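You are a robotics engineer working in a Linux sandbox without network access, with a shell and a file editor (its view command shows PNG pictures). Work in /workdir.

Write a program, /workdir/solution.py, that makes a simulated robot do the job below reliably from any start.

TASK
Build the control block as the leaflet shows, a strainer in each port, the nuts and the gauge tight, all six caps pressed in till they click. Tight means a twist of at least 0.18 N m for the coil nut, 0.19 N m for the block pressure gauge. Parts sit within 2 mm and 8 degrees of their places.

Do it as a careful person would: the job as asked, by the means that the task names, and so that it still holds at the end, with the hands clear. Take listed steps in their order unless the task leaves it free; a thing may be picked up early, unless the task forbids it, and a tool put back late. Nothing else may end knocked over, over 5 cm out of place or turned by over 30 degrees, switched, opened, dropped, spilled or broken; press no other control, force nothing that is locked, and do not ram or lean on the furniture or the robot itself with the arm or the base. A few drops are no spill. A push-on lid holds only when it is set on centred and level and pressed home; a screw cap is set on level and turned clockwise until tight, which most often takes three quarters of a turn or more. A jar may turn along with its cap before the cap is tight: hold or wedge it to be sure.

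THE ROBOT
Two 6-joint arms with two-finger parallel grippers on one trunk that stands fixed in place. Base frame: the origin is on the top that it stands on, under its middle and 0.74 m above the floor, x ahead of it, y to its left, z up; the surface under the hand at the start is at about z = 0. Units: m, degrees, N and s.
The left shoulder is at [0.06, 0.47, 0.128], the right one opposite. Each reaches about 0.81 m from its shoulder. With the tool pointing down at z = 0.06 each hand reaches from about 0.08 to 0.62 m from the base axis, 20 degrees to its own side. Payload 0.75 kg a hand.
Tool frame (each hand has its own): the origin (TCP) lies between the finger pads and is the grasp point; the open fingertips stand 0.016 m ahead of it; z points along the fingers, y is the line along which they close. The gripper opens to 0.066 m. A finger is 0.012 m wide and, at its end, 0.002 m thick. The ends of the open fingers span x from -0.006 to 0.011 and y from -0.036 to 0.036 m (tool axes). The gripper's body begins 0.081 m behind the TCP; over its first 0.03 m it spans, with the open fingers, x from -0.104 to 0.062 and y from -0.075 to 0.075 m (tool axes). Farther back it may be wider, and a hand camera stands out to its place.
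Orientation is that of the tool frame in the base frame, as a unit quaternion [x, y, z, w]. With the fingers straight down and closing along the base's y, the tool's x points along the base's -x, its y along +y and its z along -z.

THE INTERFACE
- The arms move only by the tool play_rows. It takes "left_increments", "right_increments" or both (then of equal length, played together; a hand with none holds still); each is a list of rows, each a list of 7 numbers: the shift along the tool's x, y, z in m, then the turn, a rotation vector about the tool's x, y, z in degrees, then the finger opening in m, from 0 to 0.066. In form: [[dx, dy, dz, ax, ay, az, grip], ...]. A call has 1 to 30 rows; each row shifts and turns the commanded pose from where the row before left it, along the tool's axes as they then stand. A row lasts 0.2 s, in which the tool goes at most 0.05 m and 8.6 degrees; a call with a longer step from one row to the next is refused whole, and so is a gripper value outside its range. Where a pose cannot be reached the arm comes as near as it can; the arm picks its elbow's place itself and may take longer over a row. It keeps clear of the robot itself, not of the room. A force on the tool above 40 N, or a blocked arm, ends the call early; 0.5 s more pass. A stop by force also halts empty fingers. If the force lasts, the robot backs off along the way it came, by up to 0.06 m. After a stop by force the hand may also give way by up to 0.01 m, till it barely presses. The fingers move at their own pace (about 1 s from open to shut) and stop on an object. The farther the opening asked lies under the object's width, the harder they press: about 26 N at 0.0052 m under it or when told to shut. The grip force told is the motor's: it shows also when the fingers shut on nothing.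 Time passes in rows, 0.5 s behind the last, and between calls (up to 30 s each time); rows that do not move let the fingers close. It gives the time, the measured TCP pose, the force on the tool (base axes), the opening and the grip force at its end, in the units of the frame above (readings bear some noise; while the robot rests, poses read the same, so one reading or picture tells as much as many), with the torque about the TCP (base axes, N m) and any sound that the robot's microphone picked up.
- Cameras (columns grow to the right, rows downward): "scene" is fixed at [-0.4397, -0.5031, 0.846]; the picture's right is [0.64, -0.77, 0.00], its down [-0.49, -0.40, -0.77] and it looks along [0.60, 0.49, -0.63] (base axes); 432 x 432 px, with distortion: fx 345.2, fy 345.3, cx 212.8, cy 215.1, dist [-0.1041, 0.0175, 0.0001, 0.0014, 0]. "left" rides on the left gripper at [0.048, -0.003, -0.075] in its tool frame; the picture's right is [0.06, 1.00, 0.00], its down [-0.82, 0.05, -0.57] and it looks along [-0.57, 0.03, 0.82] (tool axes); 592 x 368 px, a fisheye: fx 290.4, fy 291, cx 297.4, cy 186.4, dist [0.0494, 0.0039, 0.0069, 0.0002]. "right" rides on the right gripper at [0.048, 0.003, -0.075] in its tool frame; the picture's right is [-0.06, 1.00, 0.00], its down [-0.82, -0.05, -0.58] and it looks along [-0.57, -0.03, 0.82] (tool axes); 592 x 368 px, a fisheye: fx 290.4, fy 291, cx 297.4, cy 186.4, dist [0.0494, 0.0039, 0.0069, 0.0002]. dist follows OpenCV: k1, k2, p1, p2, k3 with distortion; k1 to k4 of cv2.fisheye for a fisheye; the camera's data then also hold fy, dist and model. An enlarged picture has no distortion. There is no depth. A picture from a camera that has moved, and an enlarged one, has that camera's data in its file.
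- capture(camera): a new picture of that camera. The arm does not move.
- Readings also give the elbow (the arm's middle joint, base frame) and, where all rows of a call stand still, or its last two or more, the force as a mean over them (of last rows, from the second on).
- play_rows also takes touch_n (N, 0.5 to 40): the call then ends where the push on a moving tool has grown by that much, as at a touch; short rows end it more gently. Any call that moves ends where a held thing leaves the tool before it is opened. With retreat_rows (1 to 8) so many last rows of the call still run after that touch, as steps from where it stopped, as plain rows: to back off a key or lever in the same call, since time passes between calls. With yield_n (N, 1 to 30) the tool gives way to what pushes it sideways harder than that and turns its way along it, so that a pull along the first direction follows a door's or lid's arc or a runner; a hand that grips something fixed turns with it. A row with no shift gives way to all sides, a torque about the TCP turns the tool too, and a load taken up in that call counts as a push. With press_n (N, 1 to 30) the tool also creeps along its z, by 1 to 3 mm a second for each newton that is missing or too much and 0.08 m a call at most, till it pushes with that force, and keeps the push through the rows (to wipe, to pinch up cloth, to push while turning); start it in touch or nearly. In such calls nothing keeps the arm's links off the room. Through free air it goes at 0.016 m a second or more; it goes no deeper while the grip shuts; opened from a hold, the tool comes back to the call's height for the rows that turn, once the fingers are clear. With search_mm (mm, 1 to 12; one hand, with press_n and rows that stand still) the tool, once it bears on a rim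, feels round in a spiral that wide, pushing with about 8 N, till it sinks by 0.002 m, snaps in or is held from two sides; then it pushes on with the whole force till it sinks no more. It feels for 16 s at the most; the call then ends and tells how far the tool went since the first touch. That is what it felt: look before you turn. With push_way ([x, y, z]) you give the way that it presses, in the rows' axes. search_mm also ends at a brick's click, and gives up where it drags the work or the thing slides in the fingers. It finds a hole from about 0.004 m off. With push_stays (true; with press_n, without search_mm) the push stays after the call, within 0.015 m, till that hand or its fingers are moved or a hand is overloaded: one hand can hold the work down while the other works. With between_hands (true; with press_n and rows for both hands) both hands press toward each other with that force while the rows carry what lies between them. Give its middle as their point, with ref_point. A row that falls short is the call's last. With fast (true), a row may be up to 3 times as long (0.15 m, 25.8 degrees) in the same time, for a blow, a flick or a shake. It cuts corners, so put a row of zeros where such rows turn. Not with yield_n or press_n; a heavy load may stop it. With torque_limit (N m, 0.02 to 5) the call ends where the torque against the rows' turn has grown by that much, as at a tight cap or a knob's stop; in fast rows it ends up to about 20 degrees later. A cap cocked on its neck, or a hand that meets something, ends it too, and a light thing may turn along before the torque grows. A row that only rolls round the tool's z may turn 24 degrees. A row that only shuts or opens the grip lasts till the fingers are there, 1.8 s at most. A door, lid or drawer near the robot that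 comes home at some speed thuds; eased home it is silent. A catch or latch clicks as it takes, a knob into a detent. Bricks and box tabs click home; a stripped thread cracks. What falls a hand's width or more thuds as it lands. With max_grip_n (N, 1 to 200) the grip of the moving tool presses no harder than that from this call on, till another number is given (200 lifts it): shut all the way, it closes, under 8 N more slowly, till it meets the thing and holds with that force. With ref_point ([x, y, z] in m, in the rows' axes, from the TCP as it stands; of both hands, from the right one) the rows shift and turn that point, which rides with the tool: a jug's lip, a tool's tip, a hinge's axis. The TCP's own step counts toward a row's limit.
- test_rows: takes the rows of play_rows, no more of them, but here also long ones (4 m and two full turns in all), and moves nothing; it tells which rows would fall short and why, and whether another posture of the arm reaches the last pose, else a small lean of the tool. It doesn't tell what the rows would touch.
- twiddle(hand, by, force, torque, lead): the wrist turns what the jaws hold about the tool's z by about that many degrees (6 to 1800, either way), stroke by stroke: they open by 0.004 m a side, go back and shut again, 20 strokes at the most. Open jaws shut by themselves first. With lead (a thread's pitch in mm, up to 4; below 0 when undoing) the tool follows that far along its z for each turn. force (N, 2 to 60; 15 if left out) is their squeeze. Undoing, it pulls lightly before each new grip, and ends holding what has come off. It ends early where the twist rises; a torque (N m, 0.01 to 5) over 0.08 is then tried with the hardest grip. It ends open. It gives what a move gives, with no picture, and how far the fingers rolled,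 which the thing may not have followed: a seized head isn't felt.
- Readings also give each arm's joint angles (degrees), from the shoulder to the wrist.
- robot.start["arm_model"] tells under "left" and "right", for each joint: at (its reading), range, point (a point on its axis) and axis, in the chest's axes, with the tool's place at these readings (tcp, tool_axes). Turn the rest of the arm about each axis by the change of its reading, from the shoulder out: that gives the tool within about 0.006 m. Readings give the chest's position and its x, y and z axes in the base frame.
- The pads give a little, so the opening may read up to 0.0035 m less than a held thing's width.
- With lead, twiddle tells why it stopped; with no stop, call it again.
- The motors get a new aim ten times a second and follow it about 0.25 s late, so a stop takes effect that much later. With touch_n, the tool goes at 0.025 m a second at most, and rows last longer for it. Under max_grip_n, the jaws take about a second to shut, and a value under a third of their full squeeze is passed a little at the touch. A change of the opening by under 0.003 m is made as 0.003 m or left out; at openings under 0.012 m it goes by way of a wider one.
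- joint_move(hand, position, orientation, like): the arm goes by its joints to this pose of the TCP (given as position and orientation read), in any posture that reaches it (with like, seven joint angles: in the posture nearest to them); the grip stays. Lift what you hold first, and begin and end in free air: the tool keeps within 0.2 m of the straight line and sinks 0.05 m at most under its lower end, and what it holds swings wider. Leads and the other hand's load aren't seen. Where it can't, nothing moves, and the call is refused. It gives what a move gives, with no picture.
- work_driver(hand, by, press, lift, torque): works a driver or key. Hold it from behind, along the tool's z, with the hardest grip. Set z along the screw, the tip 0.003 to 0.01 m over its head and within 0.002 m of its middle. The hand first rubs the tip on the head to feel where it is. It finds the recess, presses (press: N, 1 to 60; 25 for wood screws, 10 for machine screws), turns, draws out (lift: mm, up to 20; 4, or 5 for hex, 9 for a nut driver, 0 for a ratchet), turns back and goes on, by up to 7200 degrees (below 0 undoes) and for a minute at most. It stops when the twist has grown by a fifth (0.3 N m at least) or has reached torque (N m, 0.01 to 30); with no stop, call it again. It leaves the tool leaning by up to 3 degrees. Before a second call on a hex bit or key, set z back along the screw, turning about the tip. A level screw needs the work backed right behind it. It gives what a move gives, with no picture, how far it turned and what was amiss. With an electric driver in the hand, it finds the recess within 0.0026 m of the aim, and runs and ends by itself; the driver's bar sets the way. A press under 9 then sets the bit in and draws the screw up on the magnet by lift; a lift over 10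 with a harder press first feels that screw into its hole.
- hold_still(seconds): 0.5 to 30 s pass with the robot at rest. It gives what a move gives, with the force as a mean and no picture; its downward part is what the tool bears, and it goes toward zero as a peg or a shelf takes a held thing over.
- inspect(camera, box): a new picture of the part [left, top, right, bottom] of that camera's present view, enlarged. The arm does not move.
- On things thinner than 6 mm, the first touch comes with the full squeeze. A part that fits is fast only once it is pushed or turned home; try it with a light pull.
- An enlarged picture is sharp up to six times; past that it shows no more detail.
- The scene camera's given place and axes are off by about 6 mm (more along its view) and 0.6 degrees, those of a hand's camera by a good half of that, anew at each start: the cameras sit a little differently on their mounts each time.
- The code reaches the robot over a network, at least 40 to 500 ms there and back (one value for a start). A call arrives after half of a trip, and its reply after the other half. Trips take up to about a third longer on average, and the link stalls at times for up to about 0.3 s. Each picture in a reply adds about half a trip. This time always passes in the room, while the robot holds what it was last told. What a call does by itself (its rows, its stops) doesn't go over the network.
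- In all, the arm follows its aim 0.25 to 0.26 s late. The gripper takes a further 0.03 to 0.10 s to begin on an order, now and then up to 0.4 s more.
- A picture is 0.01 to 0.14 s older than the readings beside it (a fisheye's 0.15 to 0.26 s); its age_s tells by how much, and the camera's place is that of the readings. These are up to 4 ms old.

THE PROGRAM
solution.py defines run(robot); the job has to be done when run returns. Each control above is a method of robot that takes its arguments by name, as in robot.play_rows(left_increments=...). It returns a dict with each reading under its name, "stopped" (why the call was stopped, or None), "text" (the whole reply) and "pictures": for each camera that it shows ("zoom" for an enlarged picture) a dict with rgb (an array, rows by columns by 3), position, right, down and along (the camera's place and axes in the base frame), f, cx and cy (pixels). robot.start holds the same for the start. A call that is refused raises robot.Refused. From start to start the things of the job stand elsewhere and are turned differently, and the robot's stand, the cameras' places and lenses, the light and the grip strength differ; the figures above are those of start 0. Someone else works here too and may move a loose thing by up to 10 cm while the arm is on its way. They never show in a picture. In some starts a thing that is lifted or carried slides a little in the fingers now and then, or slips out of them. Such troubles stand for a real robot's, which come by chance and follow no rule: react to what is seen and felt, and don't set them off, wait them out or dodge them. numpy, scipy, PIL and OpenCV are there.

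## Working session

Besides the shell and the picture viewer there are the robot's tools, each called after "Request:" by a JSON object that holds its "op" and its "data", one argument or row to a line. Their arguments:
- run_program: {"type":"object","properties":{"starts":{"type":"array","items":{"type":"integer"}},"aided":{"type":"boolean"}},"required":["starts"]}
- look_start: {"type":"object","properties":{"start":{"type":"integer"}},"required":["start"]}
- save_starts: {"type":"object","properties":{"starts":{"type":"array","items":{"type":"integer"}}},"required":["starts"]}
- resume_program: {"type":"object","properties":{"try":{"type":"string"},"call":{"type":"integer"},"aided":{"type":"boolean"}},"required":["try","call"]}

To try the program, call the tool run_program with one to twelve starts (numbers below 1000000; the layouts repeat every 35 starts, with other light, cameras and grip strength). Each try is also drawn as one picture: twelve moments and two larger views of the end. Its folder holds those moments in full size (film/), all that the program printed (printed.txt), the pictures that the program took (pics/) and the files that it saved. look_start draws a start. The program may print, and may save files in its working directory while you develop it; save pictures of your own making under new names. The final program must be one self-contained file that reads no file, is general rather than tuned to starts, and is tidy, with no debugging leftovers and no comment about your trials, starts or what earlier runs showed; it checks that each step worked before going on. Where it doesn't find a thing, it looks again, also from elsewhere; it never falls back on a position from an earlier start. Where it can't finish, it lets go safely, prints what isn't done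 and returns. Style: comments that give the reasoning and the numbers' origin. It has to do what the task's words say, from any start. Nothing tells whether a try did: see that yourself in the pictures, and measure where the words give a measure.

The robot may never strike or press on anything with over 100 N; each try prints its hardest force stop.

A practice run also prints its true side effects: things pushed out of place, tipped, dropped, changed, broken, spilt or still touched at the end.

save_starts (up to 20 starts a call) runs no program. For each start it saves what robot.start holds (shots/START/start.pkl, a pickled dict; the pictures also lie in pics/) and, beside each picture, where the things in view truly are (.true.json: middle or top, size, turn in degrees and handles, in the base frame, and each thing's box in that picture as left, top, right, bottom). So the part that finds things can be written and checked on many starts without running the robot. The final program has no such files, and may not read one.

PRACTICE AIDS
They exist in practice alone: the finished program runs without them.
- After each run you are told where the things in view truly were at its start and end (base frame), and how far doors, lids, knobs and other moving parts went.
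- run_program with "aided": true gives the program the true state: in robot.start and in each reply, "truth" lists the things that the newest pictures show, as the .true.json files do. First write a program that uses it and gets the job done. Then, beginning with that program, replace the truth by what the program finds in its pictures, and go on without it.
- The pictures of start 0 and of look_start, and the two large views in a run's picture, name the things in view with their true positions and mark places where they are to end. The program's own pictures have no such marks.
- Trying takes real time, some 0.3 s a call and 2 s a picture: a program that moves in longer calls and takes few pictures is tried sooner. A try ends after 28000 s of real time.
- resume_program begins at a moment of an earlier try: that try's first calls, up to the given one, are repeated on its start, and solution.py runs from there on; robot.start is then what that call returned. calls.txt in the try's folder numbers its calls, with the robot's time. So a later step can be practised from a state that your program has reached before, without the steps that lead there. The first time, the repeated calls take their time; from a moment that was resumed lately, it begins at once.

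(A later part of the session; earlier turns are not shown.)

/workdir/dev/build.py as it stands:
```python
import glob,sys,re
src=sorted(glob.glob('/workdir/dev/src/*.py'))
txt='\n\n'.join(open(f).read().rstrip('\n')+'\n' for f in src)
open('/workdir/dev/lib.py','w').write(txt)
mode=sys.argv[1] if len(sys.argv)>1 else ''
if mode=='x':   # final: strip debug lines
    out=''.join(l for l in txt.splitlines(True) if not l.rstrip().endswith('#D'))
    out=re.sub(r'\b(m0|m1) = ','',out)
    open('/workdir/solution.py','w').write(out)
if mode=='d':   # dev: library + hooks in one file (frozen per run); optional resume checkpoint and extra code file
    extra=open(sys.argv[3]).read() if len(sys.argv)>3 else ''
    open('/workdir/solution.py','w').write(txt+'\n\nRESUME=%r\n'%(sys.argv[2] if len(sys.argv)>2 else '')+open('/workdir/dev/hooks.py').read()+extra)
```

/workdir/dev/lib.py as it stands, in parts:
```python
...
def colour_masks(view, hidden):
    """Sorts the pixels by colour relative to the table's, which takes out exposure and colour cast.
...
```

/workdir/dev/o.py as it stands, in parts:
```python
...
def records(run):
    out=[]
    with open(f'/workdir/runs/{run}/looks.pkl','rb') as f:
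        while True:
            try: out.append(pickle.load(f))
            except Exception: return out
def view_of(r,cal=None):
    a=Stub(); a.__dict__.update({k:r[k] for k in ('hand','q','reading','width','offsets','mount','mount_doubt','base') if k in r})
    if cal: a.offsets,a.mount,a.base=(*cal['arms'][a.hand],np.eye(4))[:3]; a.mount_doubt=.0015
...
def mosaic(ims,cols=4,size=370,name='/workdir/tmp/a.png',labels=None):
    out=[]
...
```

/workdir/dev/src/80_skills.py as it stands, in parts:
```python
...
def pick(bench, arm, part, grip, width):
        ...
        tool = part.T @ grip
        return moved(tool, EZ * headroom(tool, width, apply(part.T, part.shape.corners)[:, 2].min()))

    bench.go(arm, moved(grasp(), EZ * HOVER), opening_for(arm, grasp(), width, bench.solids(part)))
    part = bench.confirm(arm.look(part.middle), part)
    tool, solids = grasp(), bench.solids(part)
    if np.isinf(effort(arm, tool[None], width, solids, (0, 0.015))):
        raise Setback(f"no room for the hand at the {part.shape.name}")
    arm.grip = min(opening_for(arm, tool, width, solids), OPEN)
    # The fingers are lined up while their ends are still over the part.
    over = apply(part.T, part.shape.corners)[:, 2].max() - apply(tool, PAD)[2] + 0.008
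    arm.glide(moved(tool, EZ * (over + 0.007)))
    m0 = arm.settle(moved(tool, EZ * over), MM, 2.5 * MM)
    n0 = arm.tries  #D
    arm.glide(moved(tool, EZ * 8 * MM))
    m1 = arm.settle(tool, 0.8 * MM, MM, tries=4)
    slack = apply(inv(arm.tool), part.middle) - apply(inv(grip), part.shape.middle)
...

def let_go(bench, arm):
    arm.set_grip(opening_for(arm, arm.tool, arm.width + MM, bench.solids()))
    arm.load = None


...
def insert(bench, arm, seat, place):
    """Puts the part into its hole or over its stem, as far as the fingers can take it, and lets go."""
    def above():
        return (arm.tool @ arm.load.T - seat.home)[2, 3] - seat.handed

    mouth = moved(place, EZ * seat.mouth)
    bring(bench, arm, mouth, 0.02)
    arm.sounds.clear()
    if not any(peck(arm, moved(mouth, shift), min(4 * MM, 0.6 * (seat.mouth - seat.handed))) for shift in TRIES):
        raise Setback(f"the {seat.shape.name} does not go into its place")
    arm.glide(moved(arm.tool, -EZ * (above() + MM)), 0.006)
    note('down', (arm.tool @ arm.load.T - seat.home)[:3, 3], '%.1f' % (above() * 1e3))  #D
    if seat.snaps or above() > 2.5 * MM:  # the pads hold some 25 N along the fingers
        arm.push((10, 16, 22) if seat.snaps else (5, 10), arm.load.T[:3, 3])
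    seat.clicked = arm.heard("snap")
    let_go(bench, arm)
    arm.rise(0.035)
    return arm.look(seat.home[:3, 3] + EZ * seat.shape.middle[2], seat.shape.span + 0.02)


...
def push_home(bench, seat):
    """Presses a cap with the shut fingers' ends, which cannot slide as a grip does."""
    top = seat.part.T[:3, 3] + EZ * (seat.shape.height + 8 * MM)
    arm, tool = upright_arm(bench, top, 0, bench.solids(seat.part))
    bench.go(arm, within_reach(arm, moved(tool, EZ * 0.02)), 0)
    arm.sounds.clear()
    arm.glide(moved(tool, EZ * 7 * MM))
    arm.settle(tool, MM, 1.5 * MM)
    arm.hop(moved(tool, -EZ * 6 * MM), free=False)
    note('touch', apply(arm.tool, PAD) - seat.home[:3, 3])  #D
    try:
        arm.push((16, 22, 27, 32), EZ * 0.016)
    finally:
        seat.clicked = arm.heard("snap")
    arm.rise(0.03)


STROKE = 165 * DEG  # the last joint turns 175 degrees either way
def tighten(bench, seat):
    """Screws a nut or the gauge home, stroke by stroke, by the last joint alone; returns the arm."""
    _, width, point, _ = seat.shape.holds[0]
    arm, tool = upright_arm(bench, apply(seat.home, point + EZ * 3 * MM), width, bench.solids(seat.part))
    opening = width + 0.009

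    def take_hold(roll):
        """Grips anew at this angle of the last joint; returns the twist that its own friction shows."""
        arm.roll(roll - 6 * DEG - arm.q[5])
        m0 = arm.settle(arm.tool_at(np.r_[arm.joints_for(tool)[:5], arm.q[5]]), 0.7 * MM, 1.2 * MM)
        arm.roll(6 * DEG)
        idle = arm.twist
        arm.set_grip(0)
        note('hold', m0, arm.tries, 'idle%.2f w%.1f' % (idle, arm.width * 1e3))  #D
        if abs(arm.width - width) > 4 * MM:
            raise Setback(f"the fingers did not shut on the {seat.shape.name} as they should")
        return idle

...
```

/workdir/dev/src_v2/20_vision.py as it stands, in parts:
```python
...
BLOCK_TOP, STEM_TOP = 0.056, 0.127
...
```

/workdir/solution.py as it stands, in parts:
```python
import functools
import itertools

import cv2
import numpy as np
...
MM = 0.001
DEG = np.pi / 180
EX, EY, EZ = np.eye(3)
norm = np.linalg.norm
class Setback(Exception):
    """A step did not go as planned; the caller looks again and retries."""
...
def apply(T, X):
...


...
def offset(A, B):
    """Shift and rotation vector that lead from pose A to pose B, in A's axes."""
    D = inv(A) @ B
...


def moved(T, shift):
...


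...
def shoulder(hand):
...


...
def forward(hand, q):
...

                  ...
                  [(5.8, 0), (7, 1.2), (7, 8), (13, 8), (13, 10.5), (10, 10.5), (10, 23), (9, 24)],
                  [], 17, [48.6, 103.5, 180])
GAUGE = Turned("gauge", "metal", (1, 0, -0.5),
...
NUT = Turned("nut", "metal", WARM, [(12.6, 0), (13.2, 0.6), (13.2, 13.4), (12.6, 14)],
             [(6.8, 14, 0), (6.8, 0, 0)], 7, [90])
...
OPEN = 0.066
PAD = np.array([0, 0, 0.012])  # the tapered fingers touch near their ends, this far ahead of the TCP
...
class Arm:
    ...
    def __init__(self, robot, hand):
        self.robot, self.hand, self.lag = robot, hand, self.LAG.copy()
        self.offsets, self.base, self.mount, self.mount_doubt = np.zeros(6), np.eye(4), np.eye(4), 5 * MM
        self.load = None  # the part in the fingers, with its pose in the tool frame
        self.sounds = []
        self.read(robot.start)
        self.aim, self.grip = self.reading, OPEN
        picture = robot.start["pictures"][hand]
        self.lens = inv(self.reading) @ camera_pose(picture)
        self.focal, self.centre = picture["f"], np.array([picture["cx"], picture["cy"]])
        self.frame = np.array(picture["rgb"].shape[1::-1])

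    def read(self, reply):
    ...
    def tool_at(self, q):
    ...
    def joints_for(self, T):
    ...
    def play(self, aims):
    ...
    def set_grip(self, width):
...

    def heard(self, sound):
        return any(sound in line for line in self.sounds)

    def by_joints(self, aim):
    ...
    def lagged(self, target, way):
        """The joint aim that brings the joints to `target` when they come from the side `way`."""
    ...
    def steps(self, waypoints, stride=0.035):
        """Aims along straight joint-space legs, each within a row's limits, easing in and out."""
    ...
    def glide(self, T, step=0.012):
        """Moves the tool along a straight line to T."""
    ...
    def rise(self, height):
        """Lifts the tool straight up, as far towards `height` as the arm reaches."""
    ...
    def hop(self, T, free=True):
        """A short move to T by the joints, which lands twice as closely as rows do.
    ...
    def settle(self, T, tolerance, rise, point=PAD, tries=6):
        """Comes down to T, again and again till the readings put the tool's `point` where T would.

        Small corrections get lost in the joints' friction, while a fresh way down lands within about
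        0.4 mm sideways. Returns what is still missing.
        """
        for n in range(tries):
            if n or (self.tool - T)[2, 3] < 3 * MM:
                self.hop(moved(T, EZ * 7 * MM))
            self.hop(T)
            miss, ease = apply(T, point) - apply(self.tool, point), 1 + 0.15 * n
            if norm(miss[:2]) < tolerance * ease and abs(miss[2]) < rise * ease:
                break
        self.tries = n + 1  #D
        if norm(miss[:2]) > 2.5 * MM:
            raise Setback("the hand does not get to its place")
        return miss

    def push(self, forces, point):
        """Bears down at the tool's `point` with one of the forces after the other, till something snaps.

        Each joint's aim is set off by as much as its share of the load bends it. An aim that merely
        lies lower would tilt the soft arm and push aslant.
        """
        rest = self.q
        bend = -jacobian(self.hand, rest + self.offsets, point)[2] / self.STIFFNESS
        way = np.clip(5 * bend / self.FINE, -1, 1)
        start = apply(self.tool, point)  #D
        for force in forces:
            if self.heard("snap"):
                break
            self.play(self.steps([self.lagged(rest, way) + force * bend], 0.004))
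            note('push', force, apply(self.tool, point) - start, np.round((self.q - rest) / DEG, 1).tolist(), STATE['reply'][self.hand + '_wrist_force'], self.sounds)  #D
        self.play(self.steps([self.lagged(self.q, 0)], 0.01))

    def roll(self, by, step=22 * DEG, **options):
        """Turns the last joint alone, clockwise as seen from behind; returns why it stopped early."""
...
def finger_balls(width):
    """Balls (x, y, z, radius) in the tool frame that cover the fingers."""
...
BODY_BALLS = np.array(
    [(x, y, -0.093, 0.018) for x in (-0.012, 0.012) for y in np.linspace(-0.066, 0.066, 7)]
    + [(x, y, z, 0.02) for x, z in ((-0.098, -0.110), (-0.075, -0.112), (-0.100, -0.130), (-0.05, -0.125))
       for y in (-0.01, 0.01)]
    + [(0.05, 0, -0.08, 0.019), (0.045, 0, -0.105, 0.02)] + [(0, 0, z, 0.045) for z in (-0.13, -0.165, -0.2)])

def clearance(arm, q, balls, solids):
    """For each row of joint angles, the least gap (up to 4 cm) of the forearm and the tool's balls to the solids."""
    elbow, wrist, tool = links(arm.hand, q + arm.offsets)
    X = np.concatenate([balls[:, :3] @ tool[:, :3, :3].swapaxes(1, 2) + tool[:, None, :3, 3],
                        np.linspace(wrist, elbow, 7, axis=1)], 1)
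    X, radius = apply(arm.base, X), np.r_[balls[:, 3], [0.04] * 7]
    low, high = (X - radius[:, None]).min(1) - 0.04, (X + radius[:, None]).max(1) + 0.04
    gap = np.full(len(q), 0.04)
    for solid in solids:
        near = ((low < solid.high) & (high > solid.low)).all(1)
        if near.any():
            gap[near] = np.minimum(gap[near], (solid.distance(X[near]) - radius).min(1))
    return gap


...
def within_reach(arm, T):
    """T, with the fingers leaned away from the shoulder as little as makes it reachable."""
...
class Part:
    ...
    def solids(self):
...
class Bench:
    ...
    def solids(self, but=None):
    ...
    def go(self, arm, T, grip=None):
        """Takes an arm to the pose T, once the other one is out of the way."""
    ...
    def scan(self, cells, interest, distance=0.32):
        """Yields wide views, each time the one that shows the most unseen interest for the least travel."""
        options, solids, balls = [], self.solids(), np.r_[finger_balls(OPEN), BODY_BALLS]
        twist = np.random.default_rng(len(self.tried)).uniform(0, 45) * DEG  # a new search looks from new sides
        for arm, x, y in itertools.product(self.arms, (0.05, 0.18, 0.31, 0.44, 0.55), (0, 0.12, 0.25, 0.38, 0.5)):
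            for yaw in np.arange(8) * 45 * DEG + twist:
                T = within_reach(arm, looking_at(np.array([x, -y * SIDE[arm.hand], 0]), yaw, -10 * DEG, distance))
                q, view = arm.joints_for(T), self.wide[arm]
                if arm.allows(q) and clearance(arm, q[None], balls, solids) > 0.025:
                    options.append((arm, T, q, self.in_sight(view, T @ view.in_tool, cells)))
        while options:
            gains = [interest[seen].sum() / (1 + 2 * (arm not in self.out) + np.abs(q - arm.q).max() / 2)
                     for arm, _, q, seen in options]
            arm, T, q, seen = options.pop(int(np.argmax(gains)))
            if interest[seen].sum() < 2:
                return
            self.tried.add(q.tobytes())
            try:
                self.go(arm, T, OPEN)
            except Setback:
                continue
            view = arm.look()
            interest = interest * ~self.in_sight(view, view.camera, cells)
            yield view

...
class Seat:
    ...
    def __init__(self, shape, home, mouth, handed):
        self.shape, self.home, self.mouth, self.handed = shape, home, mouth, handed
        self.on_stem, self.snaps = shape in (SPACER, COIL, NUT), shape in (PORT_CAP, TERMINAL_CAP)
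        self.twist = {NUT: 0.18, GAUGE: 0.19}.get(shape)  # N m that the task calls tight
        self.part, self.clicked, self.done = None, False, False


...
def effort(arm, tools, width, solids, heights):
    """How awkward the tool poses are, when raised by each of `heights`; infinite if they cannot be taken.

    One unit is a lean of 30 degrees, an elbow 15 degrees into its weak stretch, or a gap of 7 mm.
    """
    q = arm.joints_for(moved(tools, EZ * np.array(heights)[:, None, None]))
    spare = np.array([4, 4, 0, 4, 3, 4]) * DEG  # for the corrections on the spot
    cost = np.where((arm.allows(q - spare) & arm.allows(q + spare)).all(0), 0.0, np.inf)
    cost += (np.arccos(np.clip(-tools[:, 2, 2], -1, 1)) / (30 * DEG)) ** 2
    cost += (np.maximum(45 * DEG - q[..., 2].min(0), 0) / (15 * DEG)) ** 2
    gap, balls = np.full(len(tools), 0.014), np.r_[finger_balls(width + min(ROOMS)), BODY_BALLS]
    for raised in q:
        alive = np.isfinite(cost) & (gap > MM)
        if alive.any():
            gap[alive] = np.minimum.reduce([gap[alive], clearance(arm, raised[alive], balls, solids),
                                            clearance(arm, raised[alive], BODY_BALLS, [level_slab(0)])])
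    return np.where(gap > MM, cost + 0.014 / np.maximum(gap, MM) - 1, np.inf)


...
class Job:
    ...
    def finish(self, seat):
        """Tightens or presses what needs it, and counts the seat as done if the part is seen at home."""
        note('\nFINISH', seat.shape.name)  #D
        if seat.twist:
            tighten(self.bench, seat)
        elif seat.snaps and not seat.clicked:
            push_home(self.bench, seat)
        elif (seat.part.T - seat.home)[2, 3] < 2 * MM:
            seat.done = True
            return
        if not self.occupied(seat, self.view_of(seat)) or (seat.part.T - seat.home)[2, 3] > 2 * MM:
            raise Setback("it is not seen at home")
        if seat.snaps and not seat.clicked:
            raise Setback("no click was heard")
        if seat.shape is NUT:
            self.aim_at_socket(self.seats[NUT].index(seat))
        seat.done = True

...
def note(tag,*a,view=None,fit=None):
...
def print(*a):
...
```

View /workdir/tmp/a.png

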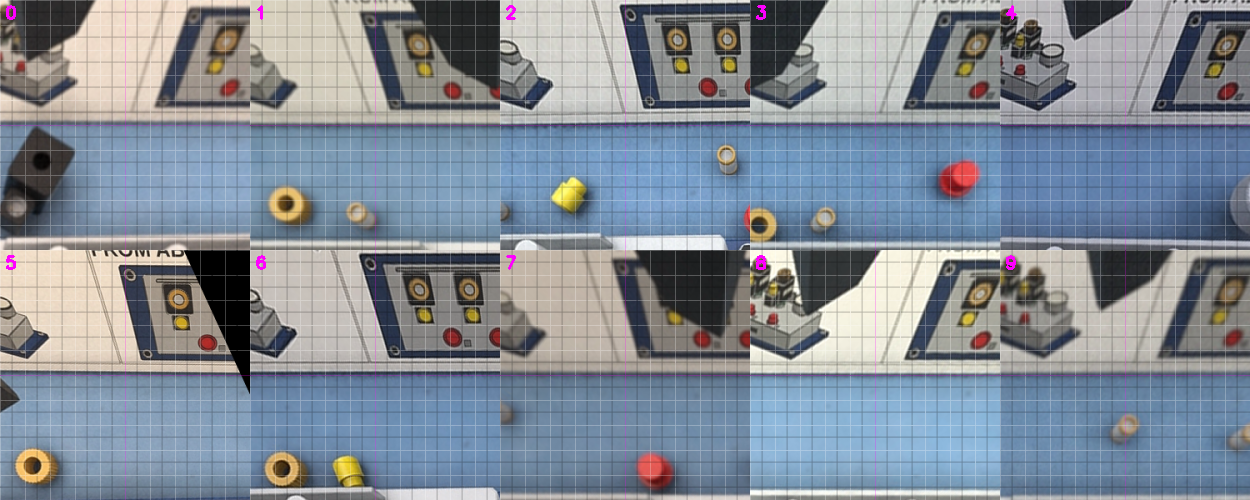

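```bash
cd /workdir && cat > tmp/p1.py <<'E'
import sys; sys.path.insert(0,'dev'); from ed import sub
sub('10','import itertools\n','import itertools\nimport re\n')
sub('25','[], 17, [48.6, 103.5, 180])','[], 18.5, [48.6, 103.5, 180])')
sub('30','''        self.sounds = []
        self.read''','''        self.berth = 0.126  # test_rows lets the hand come about this near to the arm's own foot
        self.sounds = []
        self.read''')
sub('30','''    def heard(self, sound):
        return any(sound in line for line in self.sounds)
''','''    def snapped(self):
        """Whether a cap was heard to snap in, and not to pop out again."""
        return re.findall("snap|pop", " ".join(self.sounds))[-1:] == ["snap"]

    def admits(self, T):
        """Whether the robot's own check lets the tool go straight to T."""
        step = offset(self.aim, forward(self.hand, self.lagged(self.joints_for(T), 0)))
        row = [*map(float, step[:3]), *map(float, step[3:] / DEG), self.grip]
        return "robot's body" not in self.robot.test_rows(**{f"{self.hand}_increments": [row]})["text"]
''')
sub('30','if self.heard("snap"):','if self.snapped():')
sub('30','self.play(self.steps([self.lagged(self.q, 0)], 0.01))','self.play(self.steps([self.lagged(self.q, way)], 0.01))  # eases off without pulling')
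sub('30','''        if norm(miss[:2]) > 2.5 * MM:
''','''        if norm(miss[:2]) > 2.5 * MM or abs(miss[2]) > 5 * MM:
''')
sub('70','''    gap, balls = np.full''','''    hand = forward(arm.hand, q[0])[:, :3] @ np.c_[WIDE_HAND[:, :3], np.ones(len(WIDE_HAND))].T
    foot = norm(hand - np.c_[[*shoulder(arm.hand)[:2], 0.06]], axis=1) - WIDE_HAND[:, 3]
    cost += (np.maximum(arm.berth - foot.min(1), 0) / (6 * MM)) ** 2
    gap, balls = np.full''')
sub('70','''    One unit is a lean of 30 degrees, an elbow 15 degrees into its weak stretch, or a gap of 7 mm.
''','''    One unit is a lean of 30 degrees, an elbow 15 degrees into its weak stretch, a hand 6 mm into
    the berth that the robot keeps from itself (as if its fingers were wide open), or a gap of 7 mm.
''')
sub('40','''

def clearance(''','''WIDE_HAND = np.r_[finger_balls(OPEN), BODY_BALLS]


def clearance(''')
sub('60','options, solids, balls = [], self.solids(), np.r_[finger_balls(OPEN), BODY_BALLS]','options, solids = [], self.solids()')
sub('60','clearance(arm, q[None], balls, solids) > 0.025','clearance(arm, q[None], WIDE_HAND, solids) > 0.025')
sub('80','''    arm.grip = min(opening_for''','''    if not arm.admits(moved(tool, -EZ * MM)):
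        arm.berth += 3 * MM
        raise Setback(f"this grip on the {part.shape.name} takes the hand too near the robot")
    arm.grip = min(opening_for''')
sub('80','''    seat.clicked = arm.heard("snap")
    let_go(bench, arm)
    arm.rise(0.035)
''','''    let_go(bench, arm)
    arm.rise(max(0.035, STEM_TOP + 0.012 - apply(arm.tool, PAD)[2]) if seat.on_stem else 0.035)
    seat.clicked = arm.snapped()  # a cap that the grip held askew snaps only once it is let go
''')
sub('80','''        arm.push((16, 22, 27, 32), EZ * 0.016)
    finally:
        seat.clicked = arm.heard("snap")
    arm.rise(0.03)
''','''        arm.push((16, 22, 27, 30), EZ * 0.016)  # push fits take up to 25 N; the robot stops at 40 N
        arm.rise(0.03)
    finally:
        seat.clicked, seat.pushes = arm.snapped(), seat.pushes + 1
''')
sub('70','self.part, self.clicked, self.done = None, False, False','self.part, self.clicked, self.pushes, self.done = None, False, 0, False')
sub('90','''        if seat.snaps and not seat.clicked:
            raise Setback("no click was heard")
''','''        if seat.snaps and not seat.clicked:
            if seat.pushes < 3:
                raise Setback("no click was heard")
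            print(f"{seat.shape.name}: no click was heard, but it sits at home and gives no further")
''')
s=open('dev/src/80_skills.py').read(); i=s.index('    def take_hold(roll):')
s=s[:i]+'''    def astray():
        """A grip that slips rolls sideways off the part."""
        return norm((arm.tool - tool)[:2, 3]) > 3 * MM

    def take_hold(roll):
        """Grips anew at this angle of the last joint; returns the twist that its own friction shows."""
        if astray():
            arm.rise(0.02)
            arm.hop(arm.tool_at(np.r_[arm.joints_for(moved(tool, EZ * 0.016))[:5], arm.q[5]]))
        arm.roll(roll - 6 * DEG - arm.q[5])
        m0 = arm.settle(arm.tool_at(np.r_[arm.joints_for(tool)[:5], arm.q[5]]), 0.7 * MM, 1.2 * MM)
        arm.roll(6 * DEG)
        idle = arm.twist
        arm.set_grip(0)
        note('hold', m0, arm.tries, 'idle%.2f w%.1f' % (idle, arm.width * 1e3))  #D
        if abs(arm.width - width) > 4 * MM:
            raise Setback(f"the fingers did not shut on the {seat.shape.name} as they should")
        return idle

    def stroke():
        """Turns through the joint's whole range; returns whether the part resisted on the way."""
        take_hold(-STROKE)
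        # The stop on torque comes about 0.3 s late; the big gauge, on which no grip slips, is turned slower.
        step, stopped = (11 if seat.shape is NUT else 5.5) * DEG, None
        while not (stopped or astray()) and arm.q[5] < STROKE - 8 * DEG:
            stopped = arm.roll(min(STROKE - arm.q[5], 29.9 * step), step, torque_limit=0.08)
        note('stroke', '%.0f° %.2f' % (arm.q[5] / DEG, arm.twist), apply(arm.tool, PAD) - apply(tool, PAD), stopped and 'stopped')  #D
        arm.set_grip(opening)
        return stopped or astray()

    def nip():
        """Turns on in steps of 2 degrees; returns the twist that two readings showed, in units of tight."""
        idle, twists = take_hold(-60 * DEG), [0, 0]
        while len(twists) < 22 and sorted(twists)[-2] < 1.5 and not astray():
            arm.roll(2 * DEG)
            twists.append((arm.twist - idle) / seat.twist)
        note('nip', [round(float(t * seat.twist), 2) for t in twists[2:]], apply(arm.tool, PAD) - apply(tool, PAD), arm.sounds)  #D
        arm.set_grip(opening)
        return sorted(twists)[-2]

    bench.go(arm, within_reach(arm, moved(tool, EZ * 0.025)), opening)
    arm.glide(moved(tool, EZ * 4 * MM))
    # The joint's friction blurs the twist by about a quarter of what is asked for, so the aim is half
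    # as much again. A weak grip slips before that; then three nips beyond the mark will do.
    nips = 0
    for _ in range(16):
        if nips or stroke():
            twist = nip()
            nips = nips + 1 if twist > 0.7 else 0
            if twist > 1.5 or nips >= 3 and twist > 1.1:
                return arm.rise(0.03)
    raise Setback(f"the {seat.shape.name} turns without getting tight")
'''
s=s.replace('by the last joint alone; returns the arm."""','by the last joint alone."""')
open('dev/src/80_skills.py','w').write(s)
E
python3 tmp/p1.py && python3 dev/build.py d && python3 dev/lint.py solution.py; sed -n 135,303p dev/src/20_vision.py
```

```text
    normal *= np.sign(((view.pixels(apply(T, X + 1e-4 * outward)) - uv) * normal).sum(1))[:, None]
    at = np.clip(uv, 0, view.size - 1).astype(int)
    seen = (uv > 5).all(1) & (uv < view.size - 6).all(1) & (view.hidden[at[:, 1], at[:, 0]] == 0)
    return X[seen], uv[seen], normal[seen], tint[seen], sign[seen]


class Fit:
    """Moves a model until its outline lies on the picture's edges.

    placing(x) is the model's pose in the camera's frame and `spread` the doubt in each number of
    x. The search across the outline narrows through `reaches` (px). `share` is the part of the
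    outline that ends within a pixel of an edge, `information` the weight of the result.
    """

    def __init__(self, view, outline, placing, spread, reaches, slack=1.0):
        spread = np.asarray(spread, float)
        self.x, self.count, self.share, self.score = np.zeros(len(spread)), 0, 0.0, 0.0
        for reach in reaches:
            self.T = placing(self.x)
            X, uv, normal, tint, sign = visible_outline(view, outline, self.T)
            if len(X) < 8:
                return
            found, strength = edge_candidates(view, uv, normal, tint, sign, reach)
            J = np.array([((view.pixels(apply(placing(self.x + d), X)) - uv) * normal).sum(1) / 1e-5
                          for d in np.eye(len(spread)) * 1e-5]).T
            trust = strength / (strength + 8) * np.sqrt(strength / (strength.max(1, keepdims=True) + 1e-6))
            step = np.zeros(len(spread))
            for sigma in np.geomspace(reach / 1.5, max(reach / 5, 0.45 * slack), 6):
                w = trust * np.exp(-0.5 * ((found - (J @ step)[:, None]) / sigma) ** 2)
                w /= (w.sum(1, keepdims=True) + 0.1) * 4 * sigma ** 2
                self.information = J.T @ (J * w.sum(1)[:, None])
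                step = np.linalg.solve(self.information + np.diag(spread ** -2),
                                       J.T @ (w * found).sum(1) - self.x / spread ** 2)
            self.x = self.x + step
        self.T = placing(self.x)
        gap = np.where(strength > 3, np.abs(found - (J @ step)[:, None]), 99).min(1) / slack
        self.count, self.share = int((gap < 1).sum()), float((gap < 1).mean())
        self.score = float(np.exp(-gap ** 2).mean())


# ---------------------------------------------------------------- the block
# Measured in hand-camera pictures; origin under the body's middle, x from the ports to the rail.

BLOCK_TOP, STEM_TOP = 0.056, 0.127
PORTS = [np.array([-0.036, -0.0024 + 0.065 * k, BLOCK_TOP]) for k in (1, 0, -1)]
STEMS = [np.array([0.0252, 0.0302 + 0.065 * k, BLOCK_TOP]) for k in (1, 0, -1)]
GAUGE_HOLE = np.array([0.025, -0.102, BLOCK_TOP])
HOLES = np.array(PORTS + [GAUGE_HOLE])


def block_outline(eye):
    edges, chamfer = Outline(), 1.1 * MM
    for port in PORTS:
        edges.circle(port, 0.0072, 24, BRIGHT, -1)
    edges.circle(GAUGE_HOLE, 0.00645, 24, BRIGHT, -1)
    for stem in STEMS:
        edges.circle((*stem[:2], STEM_TOP), 0.00645, 16, BRIGHT, 1)
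        edges.flanks(eye, stem + EZ * 0.012, 0.0065, 0.039, 8)
    for axis, side in itertools.product((0, 1), (-1, 1)):
        out, along, count = side * np.eye(3)[axis], np.eye(3)[1 - axis], (50, 20)[axis]
        half, length = (0.055, 0.135)[axis], (0.129, 0.049)[axis]
        beyond = (eye @ out - half) / (eye[2] - BLOCK_TOP)
        middle = (out * (half - chamfer) + EZ * BLOCK_TOP if beyond < -1
                  else out * half + EZ * (BLOCK_TOP - chamfer if beyond < 0 else 0.012))
        edges.line(middle - along * length, middle + along * length, out, count, WARM, 1)
        half, length = (0.0649, 0.1598)[axis], (0.156, 0.061)[axis]
        middle = out * half + EZ * (0.012 if eye @ out < half else 0)
        edges.line(middle - along * length, middle + along * length, out, count, BRIGHT, -1)
    for x, y in itertools.product((-0.054, 0.054), (-0.149, 0.149)):
        edges.circle((x, y, 0.012), 0.0075, 12, BRIGHT, 1)
    if eye[0] < 0.036:
        edges.line((0.0461, -0.059, BLOCK_TOP), (0.0461, 0.1247, BLOCK_TOP), -EX, 30, BRIGHT, -1)
    columns = edges.arrays()
    X = columns[0] + unit(eye - columns[0]) * 0.003
    hidden = (behind_box(eye, X, (-0.0535, -0.1335, 0), (0.0535, 0.1335, BLOCK_TOP - 0.0002))
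              | behind_box(eye, X, (0.0464, -0.06, 0), (0.05, 0.126, 0.079)))
    for stem in STEMS:
        hidden |= behind_cylinder(eye, X, stem, 0.0062, 0, STEM_TOP - 0.0003)
        hidden |= behind_cylinder(eye, X, stem, 0.015, 0, BLOCK_TOP + 0.007)
    return [column[~hidden] for column in columns]


def fit_block(view, guess, shift, tilt, reaches):
    """Fits the block, starting from its pose `guess` in the camera's frame."""
    pivot = pose((0, 0, 0.15))
    rest = inv(pivot) @ guess
    fit = Fit(view, block_outline, lambda x: pivot @ nudge(x) @ rest, [shift] * 3 + [tilt] * 3, reaches)
    fit.pivot = pivot
    return fit


def search_block(view):
    """Finds the block without a prior: any two dark ellipses may be two of its four holes."""
    bright = view.rgb.mean(2).astype(np.uint8)
    dark = bright < 0.45 * cv2.morphologyEx(bright, cv2.MORPH_CLOSE, np.ones((61, 61), np.uint8))
    holes = []
    for contour in cv2.findContours(dark.astype(np.uint8), cv2.RETR_LIST, cv2.CHAIN_APPROX_NONE)[0]:
        if len(contour) >= 16:
            uv, (short, long), _ = cv2.fitEllipse(contour)
            place, depth = view.on_level(uv, BLOCK_TOP)
            if (short > 4 and abs(cv2.contourArea(contour) / (np.pi * short * long / 4) - 1) < 0.06
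                    and 0.008 < np.sqrt(short * long) * depth / view.f < 0.02):
                holes.append(place)
    guesses = []
    for (a, b), (m, n) in itertools.product(itertools.combinations(holes, 2), itertools.permutations(HOLES, 2)):
        yaw = wrap(heading(b - a) - heading(n - m))
        if abs(norm(a - b) / norm(m - n) - 1) < 0.12 and abs(yaw) < 40 * DEG:  # the ports face the robot
            T = pose((a + b) / 2 - rz(yaw) @ (m + n) / 2, rz(yaw))
            gaps = norm(apply(T, HOLES)[:, None] - holes, axis=2).min(1)
            guesses.append((np.minimum(gaps, 0.02).sum(), T))
    best = None
    for _, T in sorted(guesses, key=lambda guess: guess[0])[:12]:
        fit = fit_block(view, inv(view.camera) @ T, 0.02, 0.06, (14, 10, 6, 3, 2))
        if best is None or fit.count > best.count:
            best = fit
        if best.share > 0.8 and best.count > 120:
            break
    return best if best is not None and best.share > 0.65 and best.count > 100 else None


class Calibration:
    """Explains all sightings of the block by its place and by errors in each arm.

    The task tells that a hand lies some millimetres and 2 to 6 degrees from its reading, and that
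    a camera is a little off its mount. An offset in each joint, of the camera and of the arm's
    base account for that to about 0.2 mm; ARM_SPREAD is how large these are expected to be.
    """
    ARM_SPREAD = np.r_[np.array([1, 1, 1.5, 3, 3, 3]) * DEG, [3.5 * MM] * 3, [0.35 * DEG] * 3,
                       [5 * MM, 5 * MM, 2.5 * MM], [0.45 * DEG] * 2]
    NOISE = np.diag(np.r_[[0.15 * MM] * 3, [0.04 * DEG] * 3] ** 2)
    FOOT = 0.7 * MM  # the origin of the block's outline lies that far over the table

    def __init__(self, arms):
        self.arms, self.sightings, self.block = arms, [], None
        self.x = np.zeros(3 + len(self.ARM_SPREAD) * len(arms))

    def add(self, view, fit):
        doubt = np.linalg.inv(fit.information + np.eye(6)) + self.NOISE
        self.sightings.append((view.arm, view.q, view.told @ fit.pivot,
                               inv(fit.T) @ fit.pivot, np.linalg.cholesky(np.linalg.inv(doubt)).T))
        if self.block is None:
            block = view.camera @ fit.T
            self.x[:3] = *block[:2, 3], heading(block[:, 0])
        errors = norm(self.solve()[-6 * len(self.sightings):].reshape(-1, 6), axis=1)
        if errors.max() > 12:  # far beyond the noise: that outline was fitted wrongly
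            del self.sightings[errors.argmax()]
            self.solve()

    def solve(self):
        for _ in range(4):
            misfit = self.misfit(self.x)
            J = np.array([self.misfit(self.x + d) - misfit for d in np.eye(len(self.x)) * 1e-6]).T / 1e-6
            step = np.linalg.lstsq(J, -misfit, rcond=None)[0]
            self.x = self.x + step
            if np.abs(step).max() < 0.003:
                break
        return self.misfit(self.x)

    def misfit(self, x):
        """Hands the errors x to the arms and returns how badly they fit the priors and sightings."""
        self.block, errors = pose((*x[:2], self.FOOT), rz(x[2])), x[3:].reshape(len(self.arms), -1)
        for arm, error in zip(self.arms, errors):
            arm.offsets, arm.mount = error[:6], pivoted(arm.lens[:3, 3], nudge(error[6:12]))
            arm.base = pivoted(shoulder(arm.hand) * (1, 1, 0), nudge(np.r_[error[12:], 0]))
        rows = [(errors / self.ARM_SPREAD).ravel()]
        for arm, q, told, seen, weight in self.sightings:
            D = inv(self.block @ seen) @ arm.tool_at(q) @ arm.mount @ told
            rows.append(weight @ np.r_[D[:3, 3], cv2.Rodrigues(D[:3, :3])[0].ravel()])
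        return np.concatenate(rows)
```

```bash
cd /workdir && cat > tmp/a7.py <<'E'
import sys; sys.path.insert(0,'dev')
from o import *
ims=[]
for s,i in ((0,3),(1,5),(2,14),(3,2),(4,16),(5,4),(6,13),(7,6),(8,3),(9,200),(9,130),(9,101)):
    r=records(f'023_start{s}')[i]; v=view_of(r); m=colour_masks(v,v.hidden); im=v.raw.copy()
    im[m['black']>0]=(0,200,0); im[m['brass']>0]=(255,0,255); ims.append(im)
mosaic(ims,4,310)
E
python3 tmp/a7.py
```

```text
(no output)
```

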